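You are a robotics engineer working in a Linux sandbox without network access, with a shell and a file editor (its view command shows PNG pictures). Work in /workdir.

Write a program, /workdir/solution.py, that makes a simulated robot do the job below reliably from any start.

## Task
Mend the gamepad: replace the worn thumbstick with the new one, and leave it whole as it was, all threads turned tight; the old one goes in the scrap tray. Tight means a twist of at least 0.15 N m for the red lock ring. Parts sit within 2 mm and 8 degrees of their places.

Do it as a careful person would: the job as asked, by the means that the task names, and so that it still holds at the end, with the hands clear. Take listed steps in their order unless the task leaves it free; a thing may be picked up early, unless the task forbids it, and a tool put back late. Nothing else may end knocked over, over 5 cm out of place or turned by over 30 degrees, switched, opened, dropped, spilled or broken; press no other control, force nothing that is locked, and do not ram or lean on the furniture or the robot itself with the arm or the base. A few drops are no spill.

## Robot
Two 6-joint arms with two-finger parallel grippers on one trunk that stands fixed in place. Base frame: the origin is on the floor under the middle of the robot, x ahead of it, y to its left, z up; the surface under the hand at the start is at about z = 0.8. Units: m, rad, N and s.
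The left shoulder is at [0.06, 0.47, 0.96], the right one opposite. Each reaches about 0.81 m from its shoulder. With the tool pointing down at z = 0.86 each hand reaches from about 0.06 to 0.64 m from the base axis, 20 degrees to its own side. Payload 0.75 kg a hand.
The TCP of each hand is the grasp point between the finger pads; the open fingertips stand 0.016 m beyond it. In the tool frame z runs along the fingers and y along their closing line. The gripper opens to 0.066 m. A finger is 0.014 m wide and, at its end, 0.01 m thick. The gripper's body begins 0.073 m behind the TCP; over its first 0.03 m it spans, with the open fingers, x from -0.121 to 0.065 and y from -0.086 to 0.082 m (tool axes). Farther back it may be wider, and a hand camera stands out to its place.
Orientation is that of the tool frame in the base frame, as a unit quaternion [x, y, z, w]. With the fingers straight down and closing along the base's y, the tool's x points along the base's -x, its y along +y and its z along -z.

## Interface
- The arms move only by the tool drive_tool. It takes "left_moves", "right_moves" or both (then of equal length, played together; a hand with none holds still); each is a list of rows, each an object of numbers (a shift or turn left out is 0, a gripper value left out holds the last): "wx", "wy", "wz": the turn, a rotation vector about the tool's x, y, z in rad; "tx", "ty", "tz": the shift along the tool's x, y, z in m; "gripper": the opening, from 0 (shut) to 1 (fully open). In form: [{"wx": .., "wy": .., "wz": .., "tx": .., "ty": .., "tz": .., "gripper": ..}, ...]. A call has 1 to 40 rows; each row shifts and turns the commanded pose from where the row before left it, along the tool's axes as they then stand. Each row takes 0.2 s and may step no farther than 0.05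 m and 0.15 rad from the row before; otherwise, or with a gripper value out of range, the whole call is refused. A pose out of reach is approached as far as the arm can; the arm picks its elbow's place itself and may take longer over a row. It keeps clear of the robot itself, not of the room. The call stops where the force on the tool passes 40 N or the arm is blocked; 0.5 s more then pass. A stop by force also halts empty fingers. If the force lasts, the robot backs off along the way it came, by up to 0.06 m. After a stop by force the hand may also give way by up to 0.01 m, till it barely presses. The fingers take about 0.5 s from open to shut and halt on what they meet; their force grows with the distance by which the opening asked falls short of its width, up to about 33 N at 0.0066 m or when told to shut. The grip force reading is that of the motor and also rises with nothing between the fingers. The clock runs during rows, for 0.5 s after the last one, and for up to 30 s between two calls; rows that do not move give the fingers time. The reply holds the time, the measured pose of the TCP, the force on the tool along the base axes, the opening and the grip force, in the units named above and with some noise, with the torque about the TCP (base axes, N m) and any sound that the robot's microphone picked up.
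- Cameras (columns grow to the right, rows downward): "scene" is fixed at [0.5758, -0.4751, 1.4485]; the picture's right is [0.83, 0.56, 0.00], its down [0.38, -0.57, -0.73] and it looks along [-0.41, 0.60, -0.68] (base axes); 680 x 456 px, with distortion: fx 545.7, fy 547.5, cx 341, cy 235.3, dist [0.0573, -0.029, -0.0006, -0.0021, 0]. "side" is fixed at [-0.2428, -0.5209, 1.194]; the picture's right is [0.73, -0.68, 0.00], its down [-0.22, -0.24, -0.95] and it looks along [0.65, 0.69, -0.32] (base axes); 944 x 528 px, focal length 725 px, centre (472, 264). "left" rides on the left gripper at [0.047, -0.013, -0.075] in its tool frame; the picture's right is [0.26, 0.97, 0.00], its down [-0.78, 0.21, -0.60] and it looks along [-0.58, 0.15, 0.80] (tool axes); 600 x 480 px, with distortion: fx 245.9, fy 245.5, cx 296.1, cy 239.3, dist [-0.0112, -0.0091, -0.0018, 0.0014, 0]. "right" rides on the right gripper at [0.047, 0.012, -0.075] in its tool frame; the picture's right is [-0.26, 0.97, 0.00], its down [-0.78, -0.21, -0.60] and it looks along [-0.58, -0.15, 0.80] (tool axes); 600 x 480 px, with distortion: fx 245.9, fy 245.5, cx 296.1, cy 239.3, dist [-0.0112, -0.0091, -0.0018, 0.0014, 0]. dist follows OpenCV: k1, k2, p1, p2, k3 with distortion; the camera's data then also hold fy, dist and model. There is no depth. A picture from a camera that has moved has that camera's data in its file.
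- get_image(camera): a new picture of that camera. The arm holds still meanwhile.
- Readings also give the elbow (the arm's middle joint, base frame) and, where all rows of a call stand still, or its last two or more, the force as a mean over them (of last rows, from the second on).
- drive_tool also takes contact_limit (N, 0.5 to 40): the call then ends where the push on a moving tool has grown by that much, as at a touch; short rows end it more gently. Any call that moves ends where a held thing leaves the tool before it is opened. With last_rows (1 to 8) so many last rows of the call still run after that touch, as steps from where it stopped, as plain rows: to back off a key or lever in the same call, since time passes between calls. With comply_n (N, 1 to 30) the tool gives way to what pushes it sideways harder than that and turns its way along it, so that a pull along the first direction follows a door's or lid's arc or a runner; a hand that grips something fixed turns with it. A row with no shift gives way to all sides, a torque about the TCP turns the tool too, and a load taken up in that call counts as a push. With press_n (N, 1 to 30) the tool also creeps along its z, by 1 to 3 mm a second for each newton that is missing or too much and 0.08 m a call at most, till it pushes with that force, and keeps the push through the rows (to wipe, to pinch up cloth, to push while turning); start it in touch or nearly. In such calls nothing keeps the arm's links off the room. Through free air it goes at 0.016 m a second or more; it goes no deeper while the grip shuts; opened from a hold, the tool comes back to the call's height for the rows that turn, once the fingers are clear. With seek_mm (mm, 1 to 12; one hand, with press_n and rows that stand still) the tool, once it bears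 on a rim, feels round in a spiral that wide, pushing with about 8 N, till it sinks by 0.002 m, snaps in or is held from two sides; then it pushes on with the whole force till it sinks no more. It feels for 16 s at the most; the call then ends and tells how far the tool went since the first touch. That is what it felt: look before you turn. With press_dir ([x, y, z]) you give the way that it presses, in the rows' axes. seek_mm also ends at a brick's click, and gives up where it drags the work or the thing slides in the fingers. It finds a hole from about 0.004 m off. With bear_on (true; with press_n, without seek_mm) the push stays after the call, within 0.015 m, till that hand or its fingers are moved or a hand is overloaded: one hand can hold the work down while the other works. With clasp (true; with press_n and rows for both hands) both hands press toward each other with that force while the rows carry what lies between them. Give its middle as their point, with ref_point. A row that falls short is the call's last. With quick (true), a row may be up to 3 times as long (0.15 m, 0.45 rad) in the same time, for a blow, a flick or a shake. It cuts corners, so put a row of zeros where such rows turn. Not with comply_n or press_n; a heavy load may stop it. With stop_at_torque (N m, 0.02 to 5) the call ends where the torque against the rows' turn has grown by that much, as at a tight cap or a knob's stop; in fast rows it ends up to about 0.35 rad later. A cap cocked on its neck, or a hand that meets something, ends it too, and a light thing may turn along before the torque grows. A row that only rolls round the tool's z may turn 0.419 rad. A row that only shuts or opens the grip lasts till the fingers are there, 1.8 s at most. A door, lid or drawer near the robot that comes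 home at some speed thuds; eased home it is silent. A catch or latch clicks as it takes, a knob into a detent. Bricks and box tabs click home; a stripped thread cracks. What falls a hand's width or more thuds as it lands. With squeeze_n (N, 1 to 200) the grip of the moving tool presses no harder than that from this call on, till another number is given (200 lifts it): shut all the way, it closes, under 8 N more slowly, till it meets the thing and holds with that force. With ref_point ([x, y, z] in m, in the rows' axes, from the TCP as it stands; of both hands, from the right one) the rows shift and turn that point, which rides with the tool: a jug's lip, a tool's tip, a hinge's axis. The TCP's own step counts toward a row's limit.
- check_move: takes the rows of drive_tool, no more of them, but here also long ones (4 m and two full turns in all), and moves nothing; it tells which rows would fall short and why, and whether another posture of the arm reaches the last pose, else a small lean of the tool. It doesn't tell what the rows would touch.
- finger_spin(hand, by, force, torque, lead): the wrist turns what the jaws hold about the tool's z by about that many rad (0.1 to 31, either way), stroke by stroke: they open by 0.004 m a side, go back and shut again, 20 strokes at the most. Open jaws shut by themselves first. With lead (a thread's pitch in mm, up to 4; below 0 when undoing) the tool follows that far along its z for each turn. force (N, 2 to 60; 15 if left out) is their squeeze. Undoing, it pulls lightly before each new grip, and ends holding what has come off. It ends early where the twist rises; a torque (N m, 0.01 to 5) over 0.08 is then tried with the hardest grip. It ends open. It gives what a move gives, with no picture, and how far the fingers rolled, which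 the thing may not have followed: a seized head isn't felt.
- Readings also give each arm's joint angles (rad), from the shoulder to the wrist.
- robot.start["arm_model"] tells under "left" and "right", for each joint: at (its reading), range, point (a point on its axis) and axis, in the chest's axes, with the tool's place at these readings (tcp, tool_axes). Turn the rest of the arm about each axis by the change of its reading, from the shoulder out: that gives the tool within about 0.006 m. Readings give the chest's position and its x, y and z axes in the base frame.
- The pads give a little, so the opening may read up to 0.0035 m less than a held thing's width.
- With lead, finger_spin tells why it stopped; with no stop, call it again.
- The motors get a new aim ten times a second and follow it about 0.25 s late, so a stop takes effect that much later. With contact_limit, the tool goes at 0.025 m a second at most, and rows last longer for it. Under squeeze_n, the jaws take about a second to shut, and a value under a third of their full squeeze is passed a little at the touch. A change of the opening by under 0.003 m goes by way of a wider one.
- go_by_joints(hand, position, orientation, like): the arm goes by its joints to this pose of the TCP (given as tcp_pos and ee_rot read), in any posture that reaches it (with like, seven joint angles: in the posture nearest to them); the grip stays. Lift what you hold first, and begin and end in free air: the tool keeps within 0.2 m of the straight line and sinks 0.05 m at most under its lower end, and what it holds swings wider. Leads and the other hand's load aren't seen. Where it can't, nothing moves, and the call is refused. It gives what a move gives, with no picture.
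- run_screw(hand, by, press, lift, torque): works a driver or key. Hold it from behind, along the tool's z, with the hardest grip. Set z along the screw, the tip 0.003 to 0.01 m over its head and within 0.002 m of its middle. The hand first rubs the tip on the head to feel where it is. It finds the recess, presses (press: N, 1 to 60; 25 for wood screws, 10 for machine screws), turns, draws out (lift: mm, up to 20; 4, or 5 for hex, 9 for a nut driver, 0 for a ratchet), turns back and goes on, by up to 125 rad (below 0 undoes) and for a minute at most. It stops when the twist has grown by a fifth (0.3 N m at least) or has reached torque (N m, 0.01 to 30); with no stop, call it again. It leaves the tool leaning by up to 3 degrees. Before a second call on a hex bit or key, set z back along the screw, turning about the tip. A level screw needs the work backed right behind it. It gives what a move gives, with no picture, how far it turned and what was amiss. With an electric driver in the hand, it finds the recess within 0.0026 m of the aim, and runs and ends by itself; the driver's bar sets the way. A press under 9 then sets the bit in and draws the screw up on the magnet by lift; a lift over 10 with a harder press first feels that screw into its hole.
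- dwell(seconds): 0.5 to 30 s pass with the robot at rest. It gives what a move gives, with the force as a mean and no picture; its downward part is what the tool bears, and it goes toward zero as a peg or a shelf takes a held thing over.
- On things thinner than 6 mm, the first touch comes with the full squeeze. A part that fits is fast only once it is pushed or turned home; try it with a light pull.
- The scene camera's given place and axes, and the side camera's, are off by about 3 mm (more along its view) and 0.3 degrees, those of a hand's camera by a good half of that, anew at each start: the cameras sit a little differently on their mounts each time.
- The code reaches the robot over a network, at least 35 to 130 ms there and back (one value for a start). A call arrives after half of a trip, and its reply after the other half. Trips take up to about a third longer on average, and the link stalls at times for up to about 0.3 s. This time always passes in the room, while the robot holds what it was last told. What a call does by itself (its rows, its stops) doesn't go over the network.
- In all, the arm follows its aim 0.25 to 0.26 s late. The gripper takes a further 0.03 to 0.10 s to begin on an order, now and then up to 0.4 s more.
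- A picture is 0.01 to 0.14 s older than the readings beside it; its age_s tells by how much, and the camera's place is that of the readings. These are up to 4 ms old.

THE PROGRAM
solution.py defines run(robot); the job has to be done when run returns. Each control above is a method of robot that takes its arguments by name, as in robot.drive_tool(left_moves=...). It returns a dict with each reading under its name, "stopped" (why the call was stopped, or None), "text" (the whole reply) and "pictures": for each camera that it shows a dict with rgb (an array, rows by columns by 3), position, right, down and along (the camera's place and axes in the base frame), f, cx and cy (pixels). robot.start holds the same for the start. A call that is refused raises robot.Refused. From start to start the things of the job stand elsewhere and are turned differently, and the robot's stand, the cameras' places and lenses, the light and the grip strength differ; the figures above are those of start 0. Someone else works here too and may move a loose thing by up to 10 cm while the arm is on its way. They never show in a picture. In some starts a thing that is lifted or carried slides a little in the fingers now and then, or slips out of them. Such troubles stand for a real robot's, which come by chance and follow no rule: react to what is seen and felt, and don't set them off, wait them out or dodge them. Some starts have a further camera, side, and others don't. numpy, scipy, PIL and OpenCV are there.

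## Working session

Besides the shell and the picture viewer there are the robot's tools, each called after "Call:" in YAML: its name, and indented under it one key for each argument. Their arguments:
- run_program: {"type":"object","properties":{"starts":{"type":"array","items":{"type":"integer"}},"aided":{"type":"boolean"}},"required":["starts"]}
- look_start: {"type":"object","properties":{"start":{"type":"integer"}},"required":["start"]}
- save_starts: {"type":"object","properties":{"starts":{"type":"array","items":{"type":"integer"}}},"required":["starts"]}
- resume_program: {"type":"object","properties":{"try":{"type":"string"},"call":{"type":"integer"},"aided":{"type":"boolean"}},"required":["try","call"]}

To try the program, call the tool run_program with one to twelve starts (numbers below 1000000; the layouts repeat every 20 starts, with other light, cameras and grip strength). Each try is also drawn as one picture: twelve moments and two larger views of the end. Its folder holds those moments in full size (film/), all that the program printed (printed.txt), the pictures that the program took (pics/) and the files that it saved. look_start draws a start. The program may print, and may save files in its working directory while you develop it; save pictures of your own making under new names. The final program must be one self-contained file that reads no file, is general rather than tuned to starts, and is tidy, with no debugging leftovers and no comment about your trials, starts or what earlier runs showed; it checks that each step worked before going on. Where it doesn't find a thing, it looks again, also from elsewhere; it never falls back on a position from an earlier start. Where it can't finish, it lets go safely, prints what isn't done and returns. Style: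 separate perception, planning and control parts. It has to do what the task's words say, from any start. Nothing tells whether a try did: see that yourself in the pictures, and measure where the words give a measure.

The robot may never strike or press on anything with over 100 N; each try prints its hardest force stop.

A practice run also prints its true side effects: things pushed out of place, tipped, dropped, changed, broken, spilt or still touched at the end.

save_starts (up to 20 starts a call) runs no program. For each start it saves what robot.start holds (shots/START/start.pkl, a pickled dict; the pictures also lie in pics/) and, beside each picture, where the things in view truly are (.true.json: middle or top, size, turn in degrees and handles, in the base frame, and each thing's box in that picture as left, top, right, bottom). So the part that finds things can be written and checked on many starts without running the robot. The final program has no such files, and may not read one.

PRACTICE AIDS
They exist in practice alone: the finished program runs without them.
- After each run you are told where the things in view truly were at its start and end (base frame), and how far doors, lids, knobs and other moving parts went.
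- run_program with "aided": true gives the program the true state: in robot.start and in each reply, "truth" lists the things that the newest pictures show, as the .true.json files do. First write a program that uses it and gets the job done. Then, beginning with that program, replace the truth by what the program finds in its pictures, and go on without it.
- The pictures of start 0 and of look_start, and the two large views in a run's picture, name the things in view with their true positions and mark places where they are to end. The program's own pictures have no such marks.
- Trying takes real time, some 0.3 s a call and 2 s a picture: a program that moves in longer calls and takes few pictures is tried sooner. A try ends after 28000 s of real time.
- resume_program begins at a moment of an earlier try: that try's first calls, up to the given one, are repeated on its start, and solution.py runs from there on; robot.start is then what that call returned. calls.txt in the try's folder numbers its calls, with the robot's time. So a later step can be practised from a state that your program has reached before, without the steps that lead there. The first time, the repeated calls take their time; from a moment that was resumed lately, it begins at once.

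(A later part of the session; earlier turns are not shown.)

```bash
cd /workdir; cat src/h_job.py; cat src/c_perception.py
```

```text
# ======================================================================================
# The job
# ======================================================================================

STICK_DESCENT = Descent((12.4,), 0.5, 3.5, 9.0)           # the board enters the well
RING_DESCENT = Descent((18.4, 4.5), 0.6, 1.0, 4.0)        # the ring passes the stick's cap, then the well's wall
COVER_DESCENT = Descent((16.0, 8.5), 0.7, 0.0, 5.0)       # the cover passes the stick's cap, then the ring
INTO_TRAY = Descent((9.0,), 2.5, -3.0, 8.0)
TRIES = 9


class Job:
    """The steps of the repair card. Each goes on from whatever state an earlier try of it has left."""

    def __init__(self, robot):
        self.rig = Rig(robot)
        self.bench = bench = Bench(self.rig)
        self.hands = Skills(bench)
        self.pad, self.cover, self.ring, self.worn, self.new = bench.pad, bench.cover, bench.ring, bench.worn, bench.new

    def lay_aside(self, part):
        if self.rig.holder(part) or part.pose[Z, 3] > 8 or slant(part.pose) > 8 * DEG:
            self.hands.set_aside(part)

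    def remove_cover(self):
        self.bench.unmount(self.cover)
        if self.bench.rests_at_seat(self.cover):
            self.hands.pull_off(self.cover, HANDLES, *self.hands.table_places(self.cover), 20)
        self.lay_aside(self.cover)

    def remove_ring(self):
        self.bench.unmount(self.ring)
        if self.bench.rests_at_seat(self.ring):
            self.hands.unscrew()
        self.lay_aside(self.ring)

    def scrap_worn_stick(self):
        worn, tray = self.worn, self.bench.tray
        places, costs = tray_places(worn)
        in_tray = raised(tray.pose @ places, INTO_TRAY.arrived)
        self.bench.unmount(worn)
        if self.bench.rests_at_seat(worn):
            self.hands.pull_off(worn, WAIST + HANDLES[:1], in_tray, costs, 22)
        if not worn.lost:
            try:
                arm = self.hands.fetch(worn, in_tray, costs)
                self.hands.put(arm, tray, places, costs, INTO_TRAY)
            except Awkward:
                self.hands.set_aside(worn)
                raise
            self.hands.let_go(arm, 45)
            worn.lost = True
        if not self.bench.tray_is_filled():
            self.bench.seek(worn)
            raise Trouble("the worn thumbstick is not in the tray")
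        self.bench.loose.remove(worn)

    def plug_in_new_stick(self):
        """Which way the plug lies can't be seen from above: a stick that won't go in is given a quarter turn."""
        if not (self.rig.latched or self.bench.rests_at_seat(self.new)):
            self.hands.set_in(self.new, lambda held: circle(4), STICK_DESCENT)
        for number in range(4):
            if number:
                self.hands.quarter_turn(self.new)
            if self.hands.click_in(self.new, STICK_HEIGHT * UP, home=2.8):
                return self.bench.mount(self.new)
        self.hands.set_aside(self.new)
        raise Trouble("the new thumbstick does not go into its socket")

    def screw_ring_tight(self):
        if not self.bench.rests_at_seat(self.ring):
            self.hands.wound = 0.0
            self.hands.set_in(self.ring, lambda held: ACROSS - heading(inv(held)), RING_DESCENT)
        if not self.hands.screw_on():
            self.hands.unscrew()
            raise Trouble("the lock ring did not run down its thread")
        self.bench.mount(self.ring)

    def press_cover_on(self):
        if not (self.rig.latched or self.bench.rests_at_seat(self.cover)):
            self.hands.set_in(self.cover, lambda held: np.zeros(1), COVER_DESCENT)
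        if self.hands.click_in(self.cover, np.array([0, 2, COVER_HEIGHT]), home=0.7):
            return self.bench.mount(self.cover)
        if self.bench.offset(self.cover)[1] > 1.5:
            self.hands.set_aside(self.cover)
        raise Trouble("the cover did not click home")

    # ---- the whole

    def free_hands(self):
        """After trouble: opens the hands, unless they carry something through the air, and lifts them."""
        for arm in self.rig.arms:
            thing = arm.thing
            if arm.parked and not thing:
                continue
            arm.relax()
            if thing:
                thing.pose, thing.lost = arm.pose @ arm.held, arm.slipped
            if not thing or thing.lost or self.bench.is_at_seat(thing):
                arm.release(RING_SPARE)
            arm.rise()

    def find_lost(self):
        for thing in (self.pad, self.bench.tray, self.cover, self.ring, self.new):
            if thing.lost and thing not in self.bench.mounted:
                self.bench.seek(thing)

    def attempt(self, step):
        """Tries a step until it has worked; tells whether it has."""
        for number in range(TRIES):
            self.rig.leeway = np.clip(number - 1, 0, 4)
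            try:
                if number:
                    self.free_hands()
                if step != self.bench.look_round:
                    self.find_lost()
                step()
                return True
            except Trouble as trouble:
                print(f"{title(step)}: {trouble}")
                trace("note", "TROUBLE", trouble)
        return False

    def leave(self):
        """Lays down whatever the hands still carry and takes them out of the way."""
        for arm in self.rig.arms:
            with suppress(Trouble):
                if arm.thing:
                    self.hands.set_aside(arm.thing)
            with suppress(Trouble):
                if arm.thing:
                    arm.steer(raised(arm.pose, -200))
                    arm.release()
                arm.rise()
                arm.park()

    def run(self):
        steps = [self.bench.look_round, self.remove_cover, self.remove_ring, self.scrap_worn_stick,
                 self.plug_in_new_stick, self.screw_ring_tight, self.press_cover_on]
        while steps:
            trace("stage", steps[0].__name__)
            if not self.attempt(steps[0]):
                with suppress(Trouble):
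                    self.free_hands()
                break
            steps.pop(0)
        trace("stage", "end")
        self.leave()
        print("Not done: " + ", ".join(map(title, steps)) + "." if steps else "The gamepad is mended.")


def title(step):
    return step.__name__.replace("_", " ")


def run(robot):
    job = Job(robot)
    trace("job", job)
    job.run()
# ======================================================================================
# Perception
# ======================================================================================

Edges = namedtuple("Edges", "points pixels normals steps weights")
Fit = namedtuple("Fit", "pose quality count")
CLEAR_FIT = 0.45          # the share of an outline that has to be found for a fit to count
SURE_FIT = 0.55           # and for it to be beyond doubt


class View:
    """An undistorted picture and its camera's pose. Bodies are (solids, pose) pairs."""

    def __init__(self, picture, pose, gains=1.0):
        self.focal = np.array([picture["f"], picture.get("fy", picture["f"])], float)
        self.centre = np.array([picture["cx"], picture["cy"]], float)
        self.size = np.array(picture["rgb"].shape[1::-1])
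        lens = np.diag(np.r_[self.focal, 1])
        lens[:2, 2] = self.centre
        maps = cv2.initUndistortRectifyMap(lens, np.array(picture.get("dist", np.zeros(5)), float), None, lens,
                                           tuple(map(int, self.size)), cv2.CV_32FC1)
        raw = np.ascontiguousarray(picture["rgb"])
        self.rgb = cv2.remap(raw, *maps, cv2.INTER_CUBIC, borderMode=cv2.BORDER_REPLICATE)
        source = np.dstack(maps)
        self.valid = ((source > 2) & (source < self.size - 3)).all(-1).astype(np.uint8)
        self.clear = self.valid.copy()
        self.pose, self.fingers = pose, []
        self.develop(gains)

    def develop(self, gains):
        self.gains, self.image = gains, tone(self.rgb * np.float32(gains))
        self.soft = cv2.GaussianBlur(self.image, (0, 0), 1.5)

    def balance(self):
        """Evens out exposure and colour cast, so that the table about the gamepad gets the colour WOOD."""
        points = lattice(np.arange(-110, 200, 4), np.arange(-280, 300, 4), [0]).reshape(-1, 3)
        colours = self.sample(self.rgb, self.pixels(points[self.shows(points)]))
        light, red, yellow = tone(colours).T
        woody = colours[(light > 90) & (yellow > 10) & (abs(red - 0.4 * yellow) < 0.8 * yellow)]
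        if len(woody) > 150:
            self.develop(np.array(WOOD) / np.median(woody, 0))

    def add_fingers(self, bodies):
        """Takes note of the fingers, given in the camera's frame, that hide part of the picture."""
        self.fingers = bodies
        self.clear = self.valid & ~self.silhouette([(solids, self.pose @ pose) for solids, pose in bodies], 3)

    def project(self, local):
        return local[..., :2] / np.maximum(local[..., 2:], 1.0) * self.focal + self.centre

    def pixels(self, points):
        return self.project(place(inv(self.pose), points))

    def rays(self, pixels):
        return np.concatenate([(pixels - self.centre) / self.focal, np.ones(pixels.shape[:-1] + (1,))], -1)

    @staticmethod
    def sample(layer, pixels):
        """A layer's values at any array of pixels; zero outside the picture."""
        flat = np.clip(pixels, -9999, 9999).astype(np.float32).reshape(-1, 2)
        rows = np.pad(flat, ((0, -len(flat) % 1024), (0, 0))).reshape(-1, 1024, 2)
        values = cv2.remap(layer, rows, None, cv2.INTER_LINEAR).reshape((-1,) + layer.shape[2:])
        return values[:len(flat)].reshape(pixels.shape[:-1] + layer.shape[2:])

    def shows(self, points):
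        return self.sample(self.clear, self.pixels(points)) > 0

    def silhouette(self, bodies, margin=0):
        mask = np.zeros_like(self.valid)
        for solids, pose in bodies:
            for solid in solids:
                local = place(inv(self.pose) @ pose, solid.points)
                if (local[:, 2] > 5).sum() > 2:
                    hull = cv2.convexHull(self.project(local[local[:, 2] > 5]).round().astype(np.int32))
                    cv2.fillConvexPoly(mask, hull, 1)
        return cv2.dilate(mask, np.ones((2 * margin + 1,) * 2, np.uint8))

    def cast(self, bodies, pixels, fingers=()):
        """For each pixel the depth, the colour and the running number of the nearest solid."""
        rays = self.rays(pixels)
        depth, label = np.full(len(rays), np.inf), np.full(len(rays), -1)
        colour = np.tile(tone(WOOD), (len(rays), 1))
        local = [(solids, inv(self.pose) @ pose) for solids, pose in bodies] + list(fingers)
        for number, (solid, pose) in enumerate((solid, pose) for solids, pose in local for solid in solids):
            corners = self.project(place(pose, solid.points))
            near = np.flatnonzero(((pixels >= corners.min(0)) & (pixels <= corners.max(0))).all(1))
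            if len(near):
                met = solid.depth(-pose[:3, 3] @ pose[:3, :3], rays[near] @ pose[:3, :3])
                front = met < depth[near]
                depth[near[front]], label[near[front]], colour[near[front]] = met[front], number, solid.colour
        return depth, colour, label


def outline(view, solids, pose, others):
    """Points on the visible outlines of the solids, with the step in colour expected across each."""
    seen_as, found = inv(view.pose) @ pose, []
    for number, solid in enumerate(solids):
        for loop, outward in solid.loops if solid.weight else ():
            local = place(seen_as, loop)
            if local[:, 2].min() < 5:
                continue
            corners = view.project(local)
            start = cv2.convexHull(corners.astype(np.float32), returnPoints=False)[:, 0]
            end = np.roll(start, -1)
            sides = corners[end] - corners[start]
            run = np.r_[0, np.cumsum(norm(sides, axis=1) + 1e-9)]
            count = int(np.clip(run[-1] / 3, 8, 1000))
            side, share = np.divmod(np.interp((np.arange(count) + 0.5) * run[-1] / count, run, np.arange(len(run))), 1)
            side = side.astype(int)
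            first, last = start[side], end[side]
            share = share * local[first, 2] / (share * local[first, 2] + (1 - share) * local[last, 2])
            points = loop[first] + share[:, None] * (loop[last] - loop[first])
            normals = outward * sides[side, ::-1] * (1, -1) / np.diff(run)[side, None]
            found.append(np.c_[points, normals, np.full(count, number), np.full(count, solid.weight)])
    found = np.vstack(found) if found else np.zeros((0, 7))
    local = place(seen_as, found[:, :3])
    pixels, normals, count = view.project(local), found[:, 3:5], len(found)
    if not count:
        return Edges(*np.zeros((5, 0, 3)))
    depth, colour, label = view.cast([(solids, pose), *others],
                                     np.vstack([pixels - 0.7 * normals, pixels + 1.5 * normals]), view.fingers)
    steps = colour[count:] - colour[:count]
    keep = (label[:count] == found[:, 5]) & (depth[count:] > local[:, 2] - 3)
    keep &= (norm(np.nan_to_num(steps), axis=1) > 40) & (view.sample(view.valid, pixels) > 0)
    return Edges(found[keep, :3], pixels[keep], normals[keep], steps[keep], found[keep, 6])


def match(view, edges, reach):
    """Where the picture has each expected edge, within reach pixels, and how clear it is there."""
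    offsets = np.arange(-reach - 1, reach + 1.01, 0.5)
    across = edges.pixels[:, None] + offsets[:, None] * edges.normals[:, None]
    along = 0.7 * edges.normals[:, None, ::-1] * (1, -1)
    contrast = norm(edges.steps, axis=1, keepdims=True)
    colours = (view.sample(view.image, across + along) + view.sample(view.image, across - along)) / 2
    profile = (colours * edges.steps[:, None]).sum(-1) / contrast ** 2
    slope = (profile[:, 3:] + profile[:, 2:-1] - profile[:, 1:-2] - profile[:, :-3]) / 2
    before, here, after, at = slope[:, :-2], slope[:, 1:-1], slope[:, 2:], offsets[2:-3] + 0.25
    crests = here >= np.maximum(before, after)
    score = (np.minimum(here, 0.5) * np.exp(-0.5 * (at / reach) ** 2) + 0.01 * here) * crests
    best = np.arange(len(score)), score.argmax(1)
    bend = np.minimum(before[best] - 2 * here[best] + after[best], -1e-6)
    offset = at[best[1]] + 0.5 * np.clip(0.5 * (before[best] - after[best]) / bend, -0.5, 0.5)
    clarity = np.clip((here[best] - 0.05) / 0.1, 0, 1) * (score[best] > 0)
    return edges.pixels + offset[:, None] * edges.normals, clarity


def fit(views, solids, pose, spread, others=(), pivot=None, reach=6):
    """Moves a thing until its outlines lie on the edges in the views.

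    spread holds how far it is likely to shift along and to turn about the axes of pivot. The
    result is the pose as the last view sees it; the other cameras may be off by a millimetre.
    """
    pivot = pose if pivot is None else pivot
    stiffness = 1 / np.r_[spread, np.ones(3 * len(views) - 3), np.full(3, 1e-3)] ** 2
    state = np.zeros(len(stiffness))

    def moved(number):
        return frame(state[6 + 3 * number:9 + 3 * number]) @ pivot @ twist(state) @ inv(pivot) @ pose

    for width in (reach, (reach + 2) / 2, (reach + 6) / 4, 2, 2):
        found = [(n, view, outline(view, solids, moved(n), others)) for n, view in enumerate(views)]
        found = [(n, view, edges, *match(view, edges, width)) for n, view, edges in found if len(edges.points) > 5]
        if not found:
            return Fit(pose, 0.0, 0)
        for round_ in range(5):
            hessian, pull, hits = np.diag(stiffness), -stiffness * state, []
            for n, view, edges, targets, clarity in found:
                local = place(inv(view.pose) @ moved(n), edges.points)
                miss = ((targets - view.project(local)) * edges.normals).sum(1)
                gain = edges.normals * view.focal / local[:, 2:]
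                gain = np.c_[gain, -(gain * local[:, :2]).sum(1) / local[:, 2]] @ view.pose[:3, :3].T
                lever = place(frame(-state[:3]) @ twist(state) @ inv(pivot) @ pose, edges.points)
                slopes = np.zeros((len(miss), len(state)))
                slopes[:, :3], slopes[:, 6 + 3 * n:9 + 3 * n] = gain @ pivot[:3, :3], gain
                slopes[:, 3:6] = np.cross(lever, slopes[:, :3])
                weights = clarity * edges.weights / (1 + (miss / max(0.5, 0.6 * width / (1 + round_))) ** 2)
                hessian += (slopes.T * weights) @ slopes
                pull += (slopes.T * weights) @ miss
                hits.append(clarity * (abs(miss) < 1))
            state += np.linalg.solve(hessian, pull)
    hits = np.concatenate(hits)
    return Fit(moved(len(views) - 1), hits.mean(), len(hits))


def settle_fit(views, solids, pose, spread, others=(), pivot=None, reach=8):
    """A rough fit followed by a close one."""
    rough = fit(views, solids, pose, spread, others, pivot, reach)
    return fit(views, solids, rough.pose, spread, others, pivot, 3)


def likeness(image, colour):
    """How much each pixel looks like a colour, from 0 to 1; strong colours may be paler or deeper."""
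    wanted = tone(colour)
    strength = norm(wanted[1:])
    if strength < 20:
        return np.exp(-0.5 * (((image[..., 0] - wanted[0]) / 70) ** 2 + (norm(image[..., 1:], axis=-1) / 35) ** 2))
    along = image[..., 1:] @ wanted[1:] / strength
    aside = image[..., 1:] @ (wanted[2], -wanted[1]) / strength
    return np.clip(along / strength / 0.4 - 0.7, 0, 1) * np.exp(-0.5 * (np.arctan2(aside, along) / 0.3) ** 2)


def lettering(image):
    """Which pixels belong to thin dark strokes on white."""
    paper = cv2.morphologyEx(image, cv2.MORPH_CLOSE, np.ones((9, 9), np.uint8))
    return (paper[..., 0] > 230) & (paper[..., 0] - image[..., 0] > 70) & (norm(image[..., 1:], axis=-1) < 20)


def spots(views, cue, grid):
    """The places in an x, y, z grid where the views agree on a patch of a cue's colour, the best first."""
    total, seen = np.zeros(grid.shape[:3]), np.zeros(grid.shape[:3])
    for view in views:
        pixels = view.pixels(grid)
        layer = likeness(view.soft, cue.colour) if cue.colour else 3 * lettering(view.image)
        total += view.sample(np.float32(layer * view.clear), pixels)
        seen += view.sample(view.clear, pixels)
    size = cue.radius / norm(grid[1, 0, 0] - grid[0, 0, 0])
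    mean = total / (seen + 0.5)
    patch, surround = (ndimage.gaussian_filter(mean, (width, width, 0)) for width in (size / 2, size * 1.5))
    score = patch - surround
    peaks = (score == ndimage.maximum_filter(score, (int(2 * size), int(2 * size), 99))) & (score > 0.03)
    return grid[peaks][np.argsort(-score[peaks])]


def resemblance(view, solids, pose, shifts, others):
    """The correlation between the picture and the thing, for each shift of its pose."""
    corners = view.pixels(place(pose, np.vstack([solid.points for solid in solids])))
    low, high = corners.min(0), corners.max(0)
    pixels = (low + (high - low) * lattice(*[np.linspace(-0.1, 1.1, 16)] * 2)).reshape(-1, 2)
    depth, colour, label = view.cast([(solids, pose), *others], pixels)
    own = (label >= 0) & (label < len(solids))
    if own.sum() < 20:
        return np.zeros(len(shifts))
    apart, nearest = ndimage.distance_transform_edt(~own.reshape(16, 16), return_indices=True)
    keep = (apart.ravel() <= 2) & np.isfinite(colour[:, 0])
    points = place(view.pose, view.rays(pixels) * depth.reshape(16, 16)[tuple(nearest)].reshape(-1, 1))
    pixels = view.pixels(points[keep] + shifts[:, None])
    weight = view.sample(view.clear, pixels)[..., None].astype(np.float32)
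    telling = np.sqrt(colour[keep].std(0) + 1)
    pair = [(layer - (layer * weight).sum(1, keepdims=True) / (weight.sum(1, keepdims=True) + 1e-6)) * weight * telling
            for layer in (view.sample(view.soft, pixels), colour[keep][None])]
    scale = np.sqrt((pair[0] ** 2).sum((1, 2)) * (pair[1] ** 2).sum((1, 2))) + 1e-6
    return (pair[0] * pair[1]).sum((1, 2)) / scale * np.minimum(1, weight.mean((1, 2)) / 0.7)


def scan(views, thing, spot, stances, span, step, others):
    """For each stance the score and the pose of the thing's best match within span of a spot, the best first."""
    shifts = lattice(*[step * np.arange(-(reach // step), reach // step + 1) for reach in span]).reshape(-1, 3)
    found = []
    for stance in stances:
        pose = frame(spot, stance[:3, :3]) @ frame(-thing.cue.mark)
        scores = np.mean([resemblance(view, thing.solids, pose, shifts, others) for view in views], 0)
        scores -= place(pose, thing.points)[:, 2].min() + shifts[:, 2] < min(0, spot[2]) - 5
        found.append((scores.max(), frame(shifts[scores.argmax()]) @ pose))
    return sorted(found, key=lambda match: -match[0])


def search(views, thing, spot, stances, span, others=()):
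    """Yields a thing's matches near a spot, refined: the best first, and each turned unlike those before."""
    step, tried = min(9.0, span[0] / 2, thing.cue.radius / 2.5), []
    spins = turn(Z, np.arange(-12, 13, 4) * DEG if len(thing.cue.stances) > 1 else np.zeros(1))
    for score, pose in scan(views, thing, spot, stances, span, step, others):
        if all(norm(untwist(inv(pose) @ earlier)[3:]) > 0.55 for earlier in tried):
            tried.append(pose)
            for finer in (step, step / 2):
                score, pose = scan(views, thing, place(pose, thing.cue.mark), spins @ pose,
                                   np.minimum(span, 3.01 * finer), finer, others)[0]
            yield score, pose


def best_views(views, point, radius, count):
    """Up to count views that show most of a ball about a point, the sharpest last."""
    around = point + radius * lattice(*[(-1, 0, 1)] * 3).reshape(-1, 3)
    return sorted((view for view in views if view.shows(around).mean() > 0.75),
                  key=lambda view: view.focal[0] / norm(view.pose[:3, 3] - point))[-count:]


def find(views, thing, centre, reach, others, guesses=()):
    """Looks for a thing at the guessed poses and within reach of a point of the table; returns its pose, or None."""
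    cue = thing.cue
    wide = reach + 3 * cue.radius
    grid = lattice(*[np.arange(c - wide, c + wide, cue.radius / 4) for c in centre[:2]], cue.levels)
    patches = [spot for spot in spots(views, cue, grid) if abs(spot[:2] - centre[:2]).max() < reach + cue.radius]
    leads = [(place(pose, cue.mark), [pose]) for pose in guesses] + [(spot, cue.stances) for spot in patches[:6]]
    spread = (4, 4, 3, 0.15, 0.15, 0.3) if len(cue.levels) > 1 else (6, 6, 0.3, 0.002, 0.002, 0.3)
    best, least = None, 0.0
    for spot, stances in leads:
        showing = best_views(views, spot, cue.radius, 6)
        for score, pose in islice(search(showing, thing, spot, stances, cue.span, others), 9 if showing else 0):
            if score < 0.4:
                break
            pivot = frame(place(pose, thing.middle))
            found = settle_fit(showing, thing.solids, pose, spread, others, pivot, 4 + cue.radius / 5)
            trace("note", "find", thing.name, score, found.quality, found.pose, found.count)
            if score + found.quality > least and found.quality > SURE_FIT and found.count > min(4 * cue.radius, 100):
                best, least = found.pose, score + found.quality
                if least > 1.22 and found.quality > 0.63:
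                    return best
    return best


def refit(view, thing, spread, pivot, others):
    """Follows a thing that is still about where it was; it may have tipped about the pivot's y."""
    found = settle_fit([view], thing.solids, thing.pose, spread, others, pivot)
    if found.quality < SURE_FIT:
        stances = pivot @ turn(Y, spread[4] * np.arange(-4, 5)) @ inv(pivot) @ thing.pose
        pose = next(search([view], thing, place(thing.pose, thing.cue.mark), stances, (9, 9, 6), others))[1]
        found = max(found, settle_fit([view], thing.solids, pose, spread, others, pivot), key=lambda one: one.quality)
    for shift in 6 * np.vstack([np.eye(3), -np.eye(3)]):
        if found.quality < CLEAR_FIT:
            other = settle_fit([view], thing.solids, frame(shift) @ thing.pose, spread, others, pivot, 12)
            found = other if other.quality > SURE_FIT else found
    trace("note", "  fit", thing.name, found.quality, found.count, found.pose, untwist(inv(thing.pose) @ found.pose) * np.repeat([1, 57.3], 3))
    return found.pose if found.quality > CLEAR_FIT and found.count > 25 else None


def bare_table(views, floor):
    """Which points of the table some view shows as bare wood."""
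    bare = np.zeros(floor.shape[:2], bool)
    for view in views:
        wood = np.uint8((norm(view.soft[..., 1:] - tone(WOOD)[1:], axis=-1) < 13) & (view.soft[..., 0] > 110))
        wood = cv2.morphologyEx(wood, cv2.MORPH_OPEN, np.ones((5, 5), np.uint8))
        bare |= view.sample(wood * view.clear, view.pixels(floor)) > 0
    return bare


def dull_area(view, tray):
    """How many square millimetres of the tray's inside show something darker than its lettering, and not orange."""
    points = place(tray.pose, lattice(np.arange(-31, 32), np.arange(-33, 34), [TRAY_HEIGHT / 2]).reshape(-1, 3))
    colours = view.sample(view.image, view.pixels(points[view.shows(points)]))
    return np.sum((likeness(colours, ORANGE) < 0.2) & (colours[:, 0] < 220))
```

```bash
cd /workdir; cat src/b_shapes.py; cat src/e_control.py
```

```text
# ======================================================================================
# Shapes of the things
# ======================================================================================

WOOD, WHITE, DARK, BLACK = (175, 150, 115), (205, 205, 200), (52, 52, 55), (30, 28, 28)
RED, ORANGE, PINK = (190, 35, 30), (215, 90, 45), (220, 145, 150)
GREEN, BLUE, GREY, METAL = (25, 110, 60), (30, 90, 175), (135, 130, 120), (165, 155, 135)
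SHADE = (115, 110, 98)
UNKNOWN = (np.nan,) * 3

PAD_TOP = 31.1            # the shell, on which the cover sits
WELL = (0.0, 26.0)        # the axis of the thumbstick's well
WELL_RIM = 35.85
HANDLES = [(-27, 61, PAD_TOP), (-27, -61, PAD_TOP)]       # bare shell beside the cover
WAIST = [(-18, 1, PAD_TOP)]                               # bare shell under the cover
STICK_SEAT, RING_SEAT = 16.0, 31.4
STICK_HEIGHT, RING_HEIGHT, COVER_HEIGHT = 40.0, 8.2, 10.9
RING_RADIUS, COVER_RADIUS, CAP_RADIUS = 22.3, 25.84, 9.42
STICK_WIDTH, RIM_WIDTH = 19.5, 14.0       # between the fingers; a rim is that round a hole of the ring or the cover
SHEET = 2.0               # the top plates of the ring and the cover
BLOCK_HEIGHT, TRAY_HEIGHT, TRAY_FLOOR = 12.0, 22.0, 4.0


def tone(rgb):
    """Brightness and two colour differences that change little with the shading."""
    rgb = np.asarray(rgb, np.float32)
    mean = rgb.mean(-1)
    gain = 170 / (mean + 40)
    return np.stack([1.7 * mean, gain * (rgb[..., 0] - rgb[..., 1]), gain * (rgb[..., 1] - rgb[..., 2])], -1)


def loft(centres, profile, count=32):
    """Circles of (radius, height) about (x, y) centres; a third number widens a centre's circles."""
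    angles = circle(count) + np.pi / count
    rays = np.c_[np.cos(angles), np.sin(angles)] / np.cos(np.pi / count) ** (2 / 3)
    return np.vstack([np.c_[centre[:2] + rays * (radius + sum(centre[2:])), np.full(count, height)]
                      for radius, height in profile for centre in centres])


def box(xs, ys, zs):
    return lattice(xs, ys, zs).reshape(-1, 3).astype(float)


class Solid:
    """A convex piece of a thing. Its weight is how far its outline is trusted in a picture."""

    def __init__(self, points, colour, weight=1.0, holes=()):
        self.points, self.rgb, self.colour, self.weight, self.holes = points, colour, tone(colour), weight, holes
        self.faces = np.unique(ConvexHull(points).equations.round(5), axis=0)
        self.sheet = points[:, 2].max() - np.array([0, SHEET])
        self.loops = [(points, 1)] + [(loft([(x, y)], [(radius, z)], 48), -1)
                                      for x, y, radius in holes for z in self.sheet]

    def shifted(self, offset):
        holes = [(x + offset[0], y + offset[1], radius) for x, y, radius in self.holes]
        return Solid(self.points + offset, self.rgb, self.weight, holes)

    def depth(self, eye, rays):
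        """How far along each ray the solid is met; infinite for a miss."""
        gap, speed = -(self.faces[:, :3] @ eye + self.faces[:, 3]), rays @ self.faces[:, :3].T
        with np.errstate(divide="ignore", invalid="ignore"):
            enter = np.where(speed < 0, gap / speed, 0).max(1)
            met = enter < np.where(speed > 0, gap / speed, np.inf).min(1)
            for x, y, radius in self.holes:
                off = [norm(eye[:2] + rays[:, :2] * (z - eye[2]) / rays[:, 2:] - (x, y), axis=1) for z in self.sheet]
                met &= np.maximum(*off) > radius
        return np.where(met, enter, np.inf)


def shell_solids():
    """The gamepad's white body with its keys and its trackball."""
    def half(centres, radius):
        edge = [(radius - 5.71 * (1 - np.cos(a)), PAD_TOP - 5.71 * (1 - np.sin(a))) for a in circle(16)[:5]]
        return [Solid(loft(centres, [(radius, 18.82)] + edge, 36), WHITE, 0.5),
                Solid(loft(centres, [(radius - 4, 5), (radius - 0.2, 10), (radius - 0.2, 18.82)], 24), DARK, 0)]

    solids = half(list(product((1.46, 22.36), (-48.05, 48.05))), 32.44)
    for side in (1, -1):
        solids += half([(-29.84, 62.9 * side), (0, 53.66 * side, 7.7)], 19.81)
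        solids.append(Solid(box((38.73, 43.15), (8.74 * side, 17.2 * side), (PAD_TOP, 31.76)), DARK))
    for a, b in ((11.22, 3.53), (3.53, 11.22)):
        solids.append(Solid(box((30.95 - a, 30.95 + a), (56.93 - b, 56.93 + b), (PAD_TOP, 33.15)), DARK))
    for angle, colour in zip(-circle(4), ((95, 45, 140), (190, 115, 70), (115, 125, 135), (190, 175, 130))):
        centre = (30.94 + 9.97 * np.cos(angle), -56.86 + 9.97 * np.sin(angle))
        solids.append(Solid(loft([centre], [(4.59, PAD_TOP), (4.59, 33.15), (4.0, 33.75)], 16), colour))
    ball = [(13.94 * np.cos(a), 33 + 13.94 * np.sin(a)) for a in np.linspace(0.1, 1.5, 8)]
    return solids + [Solid(loft([(0, -26)], ball, 24), WHITE, 0.3)]


def inner_solids():
    """What the cover hides: the threaded wall of the well, its floor and the trackball's retainer."""
    return [Solid(loft([WELL], [(18.0, PAD_TOP), (18.0, WELL_RIM)], 40), (70, 68, 70), 2),
            Solid(loft([WELL], [(15.6, WELL_RIM), (15.6, WELL_RIM + 0.02)], 40), (15, 80, 45)),
            Solid(loft([(0, -26)], [(22.7, PAD_TOP), (22.7, 32.2), (20.5, 34.5)], 40), DARK)]


def fixture_solids():
    """The plate and the pegs between which the gamepad lies loose."""
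    pegs = [(-25.9, 89.1), (-25.9, -89.1), (22, 87.1), (22, -87.1), (-37.4, 0), (61.3, 16), (61.3, -16)]
    return [Solid(box((-59.75, 67.8), (-95.7, 95.7), (0, 4)), (70, 75, 85))] + \
        [Solid(loft([peg], [(5.9, 5), (5.9, 18)], 16), BLACK, 0.3) for peg in pegs]


def cover_solids():
    body = loft([(0, 25.91), (0, -25.91)], [(COVER_RADIUS, 0), (COVER_RADIUS, COVER_HEIGHT)], 48)
    return [Solid(body, DARK, holes=[(0, 26, 12.8), (0, -26, 12.8)])]


def ring_solids():
    return [Solid(loft([(0, 0)], [(RING_RADIUS, 0), (RING_RADIUS, RING_HEIGHT)], 48), RED, holes=[(0, 0, 10.5)])]


def stick_solids(cap_colour):
    """From the foot up: plug (long along y), board, body, dome, stem and cap."""
    return [Solid(box((-1.89, 1.89), (-5.64, 5.64), (0, 7.5)), BLACK),
            Solid(box((-10.35, 10.35), (-10.35, 10.35), (7.5, 9.6)), GREEN),
            Solid(box((-10, 10), (-10, 10), (9.6, 21.4)), METAL, 0.5),
            Solid(loft([(0, 0)], [(9.76, 21.4), (9.76, 23.5), (3.6, 28.6)], 24), BLACK, 0.7),
            Solid(loft([(0, 0)], [(3.8, 28.6), (3.8, 33.3)], 12), BLACK, 0.5),
            Solid(loft([(0, 0)], [(CAP_RADIUS, 33.3), (CAP_RADIUS, 39.4), (8.7, STICK_HEIGHT)]), cap_colour)]


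def tray_solids():
    return [Solid(loft(list(product((-28, 28), (-30.5, 30.5))), [(9, 0), (9, TRAY_HEIGHT)], 16), ORANGE)]


def block_solids():
    return [Solid(box((-25, 25), (-25, 25), (0, BLOCK_HEIGHT)), PINK)]


def card_solids():
    """The repair card: a board that leans back over its foot, and the props behind it."""
    board = np.vstack([box((-49, -47), (-90, 90), (0,)), box((8, 10), (-90, 90), (101,))])
    props = np.vstack([box((-45, 49), (-65, 65), (0,)), box((0,), (-65, 65), (80,))])
    return [Solid(board, WHITE), Solid(box((-49, 49), (-90, 90), (0, 1.5)), WHITE), Solid(props, SHADE, 0)]


def finger_solids(side):
    """One finger in the tool frame with its pad at y = 0: the blade, and the root behind it."""
    blade = np.array([[8.44, 0.09, 16.21], [-1.29, -0.06, 15.81], [8.44, 1.75, 16.21], [-1.29, 1.6, 15.81],
                      [-23.02, 5.87, -45], [18.5, 1.7, -28], [17.27, 21.1, -28], [-13, 22, -28], [-23.02, 22, -45]])
    root = np.vstack([loft([(24, -45)], [(9, 0), (9, 23)], 12)[:, [0, 2, 1]], box((-27, 26), (-1, 25), (-75, -52)),
                      [[19.5, -0.5, -25], [18.3, 24, -25], [-17, -0.5, -28]]])
    return [Solid(blade * (1, side, 1), (25, 20, 15)), Solid(root * (1, side, 1), UNKNOWN, 0)]


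def shut_hand_solids():
    """A roomy outline of the shut fingers, for masking them in the other hand's pictures."""
    return [Solid(np.vstack([box((-4, 11), (-5, 5), (18,)), box((-29, 30), (-27, 27), (-30, -75))]), UNKNOWN, 0)]


# A thing is spotted by a patch of a colour (or of lettering) that has a radius about its point mark and may lie at any
# of the levels. Stances are the ways in which the thing may be turned; span is how far off a spot may be.
Cue = namedtuple("Cue", "mark colour radius levels stances span")


class Thing:
    """A thing's shape, how to look for it and where it was last seen.

    A part of the gamepad also has its seat there and its ways of resting on a table. The period
    is the turn about its z after which it looks the same.
    """

    def __init__(self, name, solids, cue, seat=None, rests=(np.eye(4),), period=TURN):
        self.name, self.solids, self.cue, self.rests, self.period = name, solids, cue, np.array(rests), period
        self.points = np.vstack([solid.points for solid in solids])
        self.middle = (self.points.min(0) + self.points.max(0)) / 2
        self.seat = None if seat is None else frame(seat)
        self.pose, self.lost = np.eye(4), True

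    @property
    def body(self):
        return self.solids, self.pose

    def seen_at(self, pose):
        """Takes on a pose found in a picture, turned as little as its looks allow."""
        spin = heading(inv(self.pose) @ pose)
        self.pose, self.lost = pose @ turn(Z, wrapped(spin, self.period) - spin), False

    def seated_solids(self):
        return [solid.shifted(self.seat[:3, 3]) for solid in self.solids]


def tipped(axis, tilts, ways):
    """Stances tilted by so many degrees about an axis, and turned so many ways."""
    return [turn(Z, way) @ turn(axis, tilt * DEG) for tilt in tilts for way in circle(ways)]


def make_stick(name, cap_colour, mark, colour):
    stances = [*turn(Z, circle(24)[:6]), *tipped(Y, (25, 50, 70, 90), 18)]
    cue = Cue(mark * UP, colour, 10, np.arange(9.0, 64, 6), stances, (8, 8, 8))
    lying = frame((-STICK_HEIGHT / 2, 0, 10.35)) @ turn(Y, np.pi / 2) @ turn(Z, circle(4))
    return Thing(name, stick_solids(cap_colour), cue, (*WELL, STICK_SEAT), [np.eye(4), *lying])


def make_parts():
    """The cover, the lock ring, the worn stick and the new one."""
    stances = [*turn(Z, circle(24)[:12]), *tipped(Y, (30, 55), 16), *tipped(X, (25,), 16)]
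    cover = Cue(COVER_HEIGHT * UP, DARK, 26, [11, 29], stances, (36, 36, 27))
    ring = Cue(RING_HEIGHT * UP, RED, 22, [8, 26], [np.eye(4), *tipped(Y, (30, 55, 75), 10)], (12, 12, 30))
    return (Thing("cover", cover_solids(), cover, PAD_TOP * UP, period=np.pi),
            Thing("lock ring", ring_solids(), ring, (*WELL, RING_SEAT), period=DEG),
            make_stick("worn thumbstick", GREY, 24, BLACK),
            make_stick("new thumbstick", BLUE, 37, BLUE))


def make_furniture(cover):
    """The closed gamepad on its plate, the scrap tray, the spare part's block and the repair card."""
    whole = shell_solids() + cover.seated_solids() + fixture_solids()[:1]
    print_on_card = Cue(np.array([-20, 0, 50]), None, 60, [50], turn(Z, circle(24)), (27, 27, 0))
    return (Thing("gamepad", whole, Cue(0 * UP, WHITE, 60, [0], turn(Z, circle(18)), (200, 330, 0))),
            Thing("scrap tray", tray_solids(), Cue(12 * UP, ORANGE, 38, [12], turn(Z, circle(24)[:12]), (16, 16, 0))),
            Thing("block", block_solids(), Cue(12 * UP, PINK, 25, [12], turn(Z, circle(24)[:6]), (16, 16, 0))),
            Thing("repair card", card_solids(), print_on_card))
# ======================================================================================
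# Control
# ======================================================================================

JOINT_STIFFNESS = 1e3 * np.array([43, 265, 227, 10.4, 37, 10.4])    # N mm / rad
LEADS = 1e-3 * np.array([[-3, -28.5, -15.5, -2.5, -1.5, -2.5],      # how far the aim leads a joint that moves backward
                         [3, -1.5, 1.5, 2.5, 6.5, 2.5]])            # and one that moves forward
FINE_JOINTS = np.array([1, 1, 0.04, 0.3, 1, 0])      # their shares in small moves; the elbow is too jerky
ROLL = np.eye(6)[5]
SQUEEZE = 30.0
BLADES = {side: finger_solids(side) for side in (1, -1)}
OTHER_HAND = shut_hand_solids()


def as_rows(poses):
    """Rows for drive_tool that lead through the poses, each short enough to be accepted."""
    rows = []
    for here, there in zip(poses, poses[1:]):
        step = untwist(inv(here) @ there)
        count = int(max(norm(step[:3]) / 48, norm(step[3:]) / 0.147)) + 1
        for k in range(count):
            part = untwist(inv(twist(step * k / count)) @ twist(step * (k + 1) / count))
            rows.append(dict(zip(("tx", "ty", "tz", "wx", "wy", "wz"), map(float, part * np.repeat([1e-3, 1], 3)))))
    return rows


def camera_pose(picture):
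    return from_axes(picture["position"], [picture["right"], picture["down"], picture["along"]])


class Arm:
    """Moves one arm in the world frame, making up for its soft and sticky joints."""

    def __init__(self, rig, side):
        start = rig.robot.start
        self.rig, self.side, self.linkage = rig, side, Linkage(start, side)
        self.outward = 1 if side == "left" else -1          # the arm's own side, along y
        self.read(start)
        self.command, self.in_step = self.q, False          # the joints' aim, and whether it is known exactly
        self.leads = LEADS.copy()
        self.thing, self.held = None, np.eye(4)             # what the hand carries, and its pose in the hand
        self.width = 0.0                                    # the opening at which it was gripped
        self.gains = 1.0                                    # its camera's white balance
        self.mount = self.fit_mount(start["pictures"][side])

    # ---- readings and pictures

    def read(self, reply):
        rotation = Rotation.from_quat(reply[self.side + "_ee_rot"]).as_matrix()
        pose = frame(1e3 * np.array(reply[self.side + "_tcp_pos"]), rotation)
        self.q = self.linkage.read_joints(pose, np.array(reply[self.side + "_joint angles"])[JOINTS])
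        self.opening = 1e3 * reply[self.side + "_opening"]
        self.torque = -pose[:3, Z] @ reply[self.side + "_torque"]     # of the wrist's motor, in N m

    @property
    def pose(self):
        return self.linkage.pose(self.q)

    @property
    def wrist(self):
        return self.linkage.sense * self.q[5]

    def wrist_at(self, pose):
        return self.linkage.sense * self.linkage.solve(pose)[..., 5]

    @property
    def slipped(self):
        """Whether the fingers have shut past the thing that they should hold."""
        return self.thing is not None and self.opening < self.width - 5

    def fingers(self):
        return [(solids, frame((0, side * self.opening / 2, 0))) for side, solids in BLADES.items()]

    def fit_mount(self, picture):
        """The camera's true place on the hand, found from the outlines of the fingers."""
        given = inv(self.linkage.read_pose(self.q)) @ camera_pose(picture)
        blades = [solid.shifted(pose[:3, 3]) for solids, pose in self.fingers() for solid in solids]
        found = fit([View(picture, given)], blades, np.eye(4), (2, 2, 2, 0.003, 0.003, 0.003), pivot=given, reach=12)
< truncated lines 293-300 >
        trace("view", view, self)
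        return view

    # ---- motion

    def play(self, rows, **options):
        try:
            reply = self.rig.robot.drive_tool(**{self.side + "_moves": rows}, **options)
        except self.rig.robot.Refused as reason:
            raise Trouble(f"a move was refused: {reason}")
        self.rig.take_in(reply)
        reason = reply["stopped"] or next((line for line in reply["text"].splitlines() if "out of reach" in line), None)
        if reason:
            self.command, self.in_step = self.rolled(1e3 * self.torque / JOINT_STIFFNESS[5]) + self.leads.mean(0), False
            trace("move", self, 0, reason, self.q)
            raise Stopped(reason)

    def get_in_step(self):
        """Sets the aim outright to where the arm is; rows only shift it."""
        command = self.q + self.leads.mean(0)
        pose = self.linkage.read_pose(command)
        with suppress(self.rig.robot.Refused):
            self.rig.take_in(self.rig.robot.go_by_joints(
                hand=self.side, position=(pose[:3, 3] / 1e3).tolist(), like=np.insert(command, 2, 0).tolist(),
                orientation=Rotation.from_matrix(pose[:3, :3]).as_quat().tolist()))
            trace("note", "in step", self.side, 1e3 * (command - self.command), 1e3 * (command - self.q))
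            self.command, self.in_step = command, True

    def follow(self, path, force=None, **options):
        """Leads the joints along a path, running ahead of them by what their friction takes.

        In free air the aim comes to rest at the end. With a force (N, upward) it keeps pushing.
        """
        path = np.array(path)
        if force:
            ramp = np.linspace(0, 1, len(path) + 1)[1:, None] ** 2
            path += ramp * force * self.linkage.jacobian(path[-1])[Z] / JOINT_STIFFNESS
        middle, half = self.leads.mean(0), np.ptp(self.leads, axis=0) / 2
        commands, way = [self.command], np.zeros(6)
        for q, step in zip(path, np.diff(path, axis=0, prepend=[self.q])):
            way = np.clip(way + step / 2e-3, -1, 1)
            commands.append(q + middle + half * way)
        if force is None:
            commands += [commands[-1], path[-1] + middle]
        rows = as_rows(self.linkage.read_pose(np.array(commands)))
        for first in range(0, len(rows), 40):
            self.play(rows[first:first + 40], **options)
            trace("move", self, force, "", path[-1])
        self.command = commands[-1]
        if force is None:
            self.leads += 0.4 * np.clip(path[-1] - self.q, -4e-3, 4e-3) * np.array([way < -0.6, way > 0.6])
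            self.leads = np.clip(np.sort(self.leads, 0), LEADS - 0.015, LEADS + 0.015)

    def line(self, pose, force=None, pace=12.0):
        """Moves straight to a pose, by pace mm a row."""
        here = self.pose
        step = untwist(inv(here) @ pose)
        count = int(max(norm(step[:3]) / pace, norm(step[3:]) / 0.12)) + 1
        path = self.linkage.solve(np.array([here @ twist(step * (k + 1) / count) for k in range(count)]))
        self.follow(np.unwrap(np.vstack([self.q, path]), axis=0)[1:], force)

    @property
    def tip(self):
        """The point that is aimed with: the foot of what the hand carries, or else its fingertips."""
        return self.held[:3, 3] if self.thing else FINGERTIP

    def miss(self, pose):
        """The way from the tip to where a pose of the tool puts it."""
        return place(pose, self.tip) - place(self.pose, self.tip)

    def slopes(self):
        """How the tip moves with each joint."""
        links = self.linkage.true_links(self.q)
        return np.cross(self.linkage.axes(links), place(links[6], self.tip) - links[:6, :3, 3])

    @property
    def arc(self):
        """The tip's way per millimetre of rise by the shoulder alone, which is surer than a plumb line."""
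        return self.slopes()[1] / self.slopes()[1, Z]

    def aside(self, pose):
        """The miss that is left once the shoulder has made up the height."""
        return self.miss(pose) - self.arc * self.miss(pose)[Z]

    def nudge(self, shift, spin=0.0, force=None):
        """Shifts the tip by a few millimetres, at the cost of a slight tilt, and turns the wrist."""
        slopes = self.slopes()
        shares, step = slopes * FINE_JOINTS[:, None], spin * self.linkage.sense * ROLL
        step = step + shares @ np.linalg.solve(slopes.T @ shares + 300 * np.eye(3), shift - step @ slopes)
        self.follow([self.q + step], force)

    def settle(self, pose, within=0.6, pace=12.0):
        """Moves straight to a pose in free air and corrects until the tool is there; height counts less."""
        for _ in range(7):
            miss, (*tilt, spin) = self.miss(pose), untwist(inv(self.pose) @ pose)[3:]
            if abs(miss[Z]) < within + 0.6:
                miss = self.aside(pose)
            if norm(miss) > 4.5 or norm(tilt) > 0.035 or abs(spin) > 0.1:
                self.line(pose, pace=pace)
            elif norm(miss) > within or abs(spin) > within / 30:
                self.nudge(miss, spin)
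            else:
                break

    def steer(self, pose, way=-1, by_shoulder=False):
        """Feels its way down (or up, with way 1) to a pose in short steps; tells whether it got there."""
        stalls, patience = 0, 6 + abs(self.miss(pose)[Z]) / 4
        while way * self.miss(pose)[Z] > 0.8 and stalls < 4 and patience > 0:
            miss = self.miss(pose)
            step = np.clip(miss, -2.5, 2.5)
            self.nudge(self.arc * step[Z] if by_shoulder else step, force=way * stalls)
            stalls = stalls + 1 if way * (miss[Z] - self.miss(pose)[Z]) < 0.6 else 0
            patience -= stalls > 0
        arrived = way * self.miss(pose)[Z] <= 0.8
        self.relax()
        return arrived

    def relax(self):
        """Takes the aim back to where the arm is, so that it neither pushes nor creeps."""
        self.follow([self.q], force=0)

    def press(self, pose, force):
        """Comes down on something at a pose and raises the push step by step; ends early at a sound."""
        self.settle(raised(pose, 5), 0.8)
        heard = self.rig.heard
        self.steer(raised(pose, -1))
        for push in np.r_[np.arange(4, force, 4), force, force]:
            if self.rig.heard == heard:
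                self.line(raised(pose, -self.miss(pose)[Z]), force=-push)

    def rolled(self, angle):
        """The joints with the wrist turned on; a positive angle is clockwise, seen from the wrist."""
        return self.q + angle * self.linkage.sense * ROLL

    def roll(self, angle, force=None, **options):
        self.follow(self.rolled(np.linspace(0, angle, int(abs(angle) / 0.14) + 2)[1:, None]), force, **options)

    def rolls_freely(self, angle, force):
        """Turns the wrist, but stops where the twist rises; tells whether it went all the way."""
        try:
            self.roll(angle, force, stop_at_torque=0.12)
        except Stopped as reason:
            if "torque" in str(reason):
                return False
            raise
        return True

    def wring(self, wanted):
        """Turns on in small steps until the torque is over the wanted one twice running; tells whether it was."""
        for aim in self.wrist + 0.018 * np.arange(1, 31):
            before = self.torque
            self.follow([self.rolled(aim - self.wrist)], force=-2)
            trace("note", "twist", self.torque, (aim - self.wrist) * JOINT_STIFFNESS[5] / 1e3)
            if min(before, self.torque) > wanted:
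                return True
        return False

    def set_opening(self, width):
        if width == 0 or abs(min(width, FULL_OPENING) - self.opening) > 1.5:
            self.play([{"gripper": float(np.clip(width / FULL_OPENING, 0, 1))}, {"tz": 0.0}], squeeze_n=SQUEEZE)
            trace("move", self, 0, "", self.q)

    def grip(self, thing, width):
        self.set_opening(0)
        if abs(self.opening - width + 1) > 4:
            raise Trouble(f"the fingers shut to {self.opening:.0f} mm on the {thing.name}, not to {width:.0f}")
        self.thing, self.held, self.width = thing, inv(self.pose) @ thing.pose, min(self.opening, width - 1)

    def release(self, spare=SPARE):
        self.relax()
        if self.thing:
            self.thing.pose, self.thing = self.pose @ self.held, None
        self.set_opening(self.opening + spare)

    # ---- clearance and travel

    def gaps(self, q, opening, load=np.zeros((0, 3)), alone=False):
        """How near postures come to things on the table or, unless alone, to the other arm, and to the table itself.

        The farther a point of the hand is from the fingertips, the more room it is allowed.
        """
        hand, other = hand_points(opening), self.rig.other(self)
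        points = self.linkage.surface(q, np.vstack([load, hand]))
        allowance = np.full(points.shape[-2], 10.0)
        allowance[:len(load) + len(hand)] = np.r_[np.zeros(len(load)), np.clip((FINGERTIP[2] - hand[:, 2]) / 6, 0, 10)]
        apart = self.rig.room.distance(points)
        if not alone:
            taken = cKDTree(other.linkage.surface(other.q, hand_points(other.opening)))
            apart = np.minimum(apart, taken.query(points, distance_upper_bound=45)[0] - 4)
        return (apart - allowance).min(-1), (points[..., 2] - allowance).min(-1)

    def clearance(self, q, alone=False):
        """The room left on a way with the load; the table counts as if low things stood all over it."""
        load = place(self.held, self.thing.points) if self.thing else np.zeros((0, 3))
        gap, height = self.gaps(q, self.opening, load, alone)
        return min(gap.min(), height.min() - 30)

    def effort(self, poses, least_bend=LEAST_BEND):
        """Costs of poses for their lean and the arm's posture; infinite where they can't be reached from above."""
        costs, upright = np.full(poses.shape[:-2], np.inf), lean_of(poses) < 80 * DEG
        poses = poses[upright]
        strain = np.maximum(self.linkage.strain(poses, least_bend), self.linkage.strain(raised(poses, 45)))
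        costs[upright] = strain + 0.6 * lean_of(poses) ** 2
        return costs

    def detour(self, poses, start):
        """Costs of poses for how far the joints have to turn from another."""
        return 0.05 * abs(self.linkage.solve(poses) - self.linkage.solve(start)).max(-1)

    def tightness(self, poses, opening, least, alone):
        """Costs of poses for a lack of room; infinite where it is under the least by more than the rig's leeway."""
        gap, height = self.gaps(self.linkage.solve(poses), opening, alone=alone)
        short = np.maximum(0, np.maximum(least - gap, -height))
        return np.where(short <= self.rig.leeway, np.maximum(0, least + 10 - gap) / 8 + 2 * short, np.inf)

    def rating(self, poses, opening, least, least_bend=LEAST_BEND, ceiling=np.inf):
        """Costs of poses for an arm that works alone; those over a ceiling are not worked out in full."""
        costs = self.effort(poses, least_bend)
        open_ = np.flatnonzero(costs < ceiling)
        for first in range(0, len(open_), 200):
            chunk = open_[first:first + 200]
            costs[chunk] += self.tightness(poses[chunk], opening, least, alone=True)
        return costs

    def cheapest(self, poses, costs, start, opening, least, least_bend=LEAST_BEND, alone=False):
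        """The cost and the number of the best pose that is within reach and clear."""
        costs = costs + self.effort(poses, least_bend)
        order, best = np.argsort(costs), (np.inf, None)
        for chunk in np.array_split(order, len(order) // 60 + 1):
            if costs[chunk[0]] >= best[0]:
                break
            some = poses[chunk]
            totals = costs[chunk] + self.detour(some, start) + self.tightness(some, opening, least, alone)
            best = min(best, (totals.min(), chunk[totals.argmin()]), key=lambda item: item[0])
        return best

    def choose(self, poses, costs, opening, least=0.0):
        number = self.cheapest(poses, costs, self.pose, opening, least)[1]
        if number is None:
            raise Awkward(f"the {self.side} arm has no clear way to the place")
        return number

    def above(self, pose, least=30):
        """The lowest pose straight over a given one from which the arm can travel."""
        for height in np.arange(least, least + 61, 6.0):
            if self.clearance(self.linkage.solve(raised(pose, height))) > 14:
                break
        return raised(pose, height)

    def rise(self):
        """Goes straight up into free air."""
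        goal = self.above(self.pose, 0)
        for _ in range(3):
            if self.miss(goal)[Z] > 5:
                self.line(goal)

    def travel(self, pose):
        """Goes to a pose through free air by the joints, in an arc as high as it needs to be."""
        if self.clearance(self.q, alone=True) < 0:
            self.rise()
        if not self.in_step:
            self.get_in_step()
        goal, routes = self.linkage.solve(pose), []
        pace = 20 if self.thing else 35
        count = int(max(abs(goal - self.q).max() / 0.125, norm(pose[:3, 3] - self.pose[:3, 3]) / pace)) + 2
        share = np.linspace(0, 1, count + 1)[1:, None]
        wanted = min(20, self.clearance(self.q), self.clearance(goal)) - 3
        for arc in (0, 0.03, 0.06, 0.1, 0.2, 0.35, 0.5):
            even = share if arc == 0 else (1 - np.cos(np.pi * share)) / 2
            path = self.q + even * (goal - self.q) - arc * np.sin(np.pi * share) * np.eye(6)[1]
            routes.append((self.clearance(path), path))
            if routes[-1][0] >= wanted:
                break
        self.follow(max(routes, key=lambda route: route[0])[1])

    @property
    def resting(self):
        return self.linkage.base @ frame(self.linkage.root[:3, 3] * (1, 0.85, 1) + (180, 0, 90)) @ DOWN

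    @property
    def parked(self):
        return norm(self.miss(self.resting)) < 60

    def park(self):
        if not self.parked:
            self.travel(self.resting)


class Rig:
    """Both arms, the room they work in, and what the microphone has picked up."""

    def __init__(self, robot):
        self.robot, self.room, self.heard = robot, Room(), ""
        self.leeway = 0.0         # how much of its safety margins a plan may give up
        self.left, self.right = self.arms = Arm(self, "left"), Arm(self, "right")

    def other(self, arm):
        return self.right if arm is self.left else self.left

    def holder(self, thing):
        return next((arm for arm in self.arms if arm.thing is thing), None)

    def take_in(self, reply):
        for arm in self.arms:
            arm.read(reply)
        self.heard += str(reply.get("heard") or "")

    @property
    def latched(self):
        """Whether the last sound of a catch was that of it snapping home."""
        return self.heard.rfind("snap") > self.heard.rfind("pop")
```

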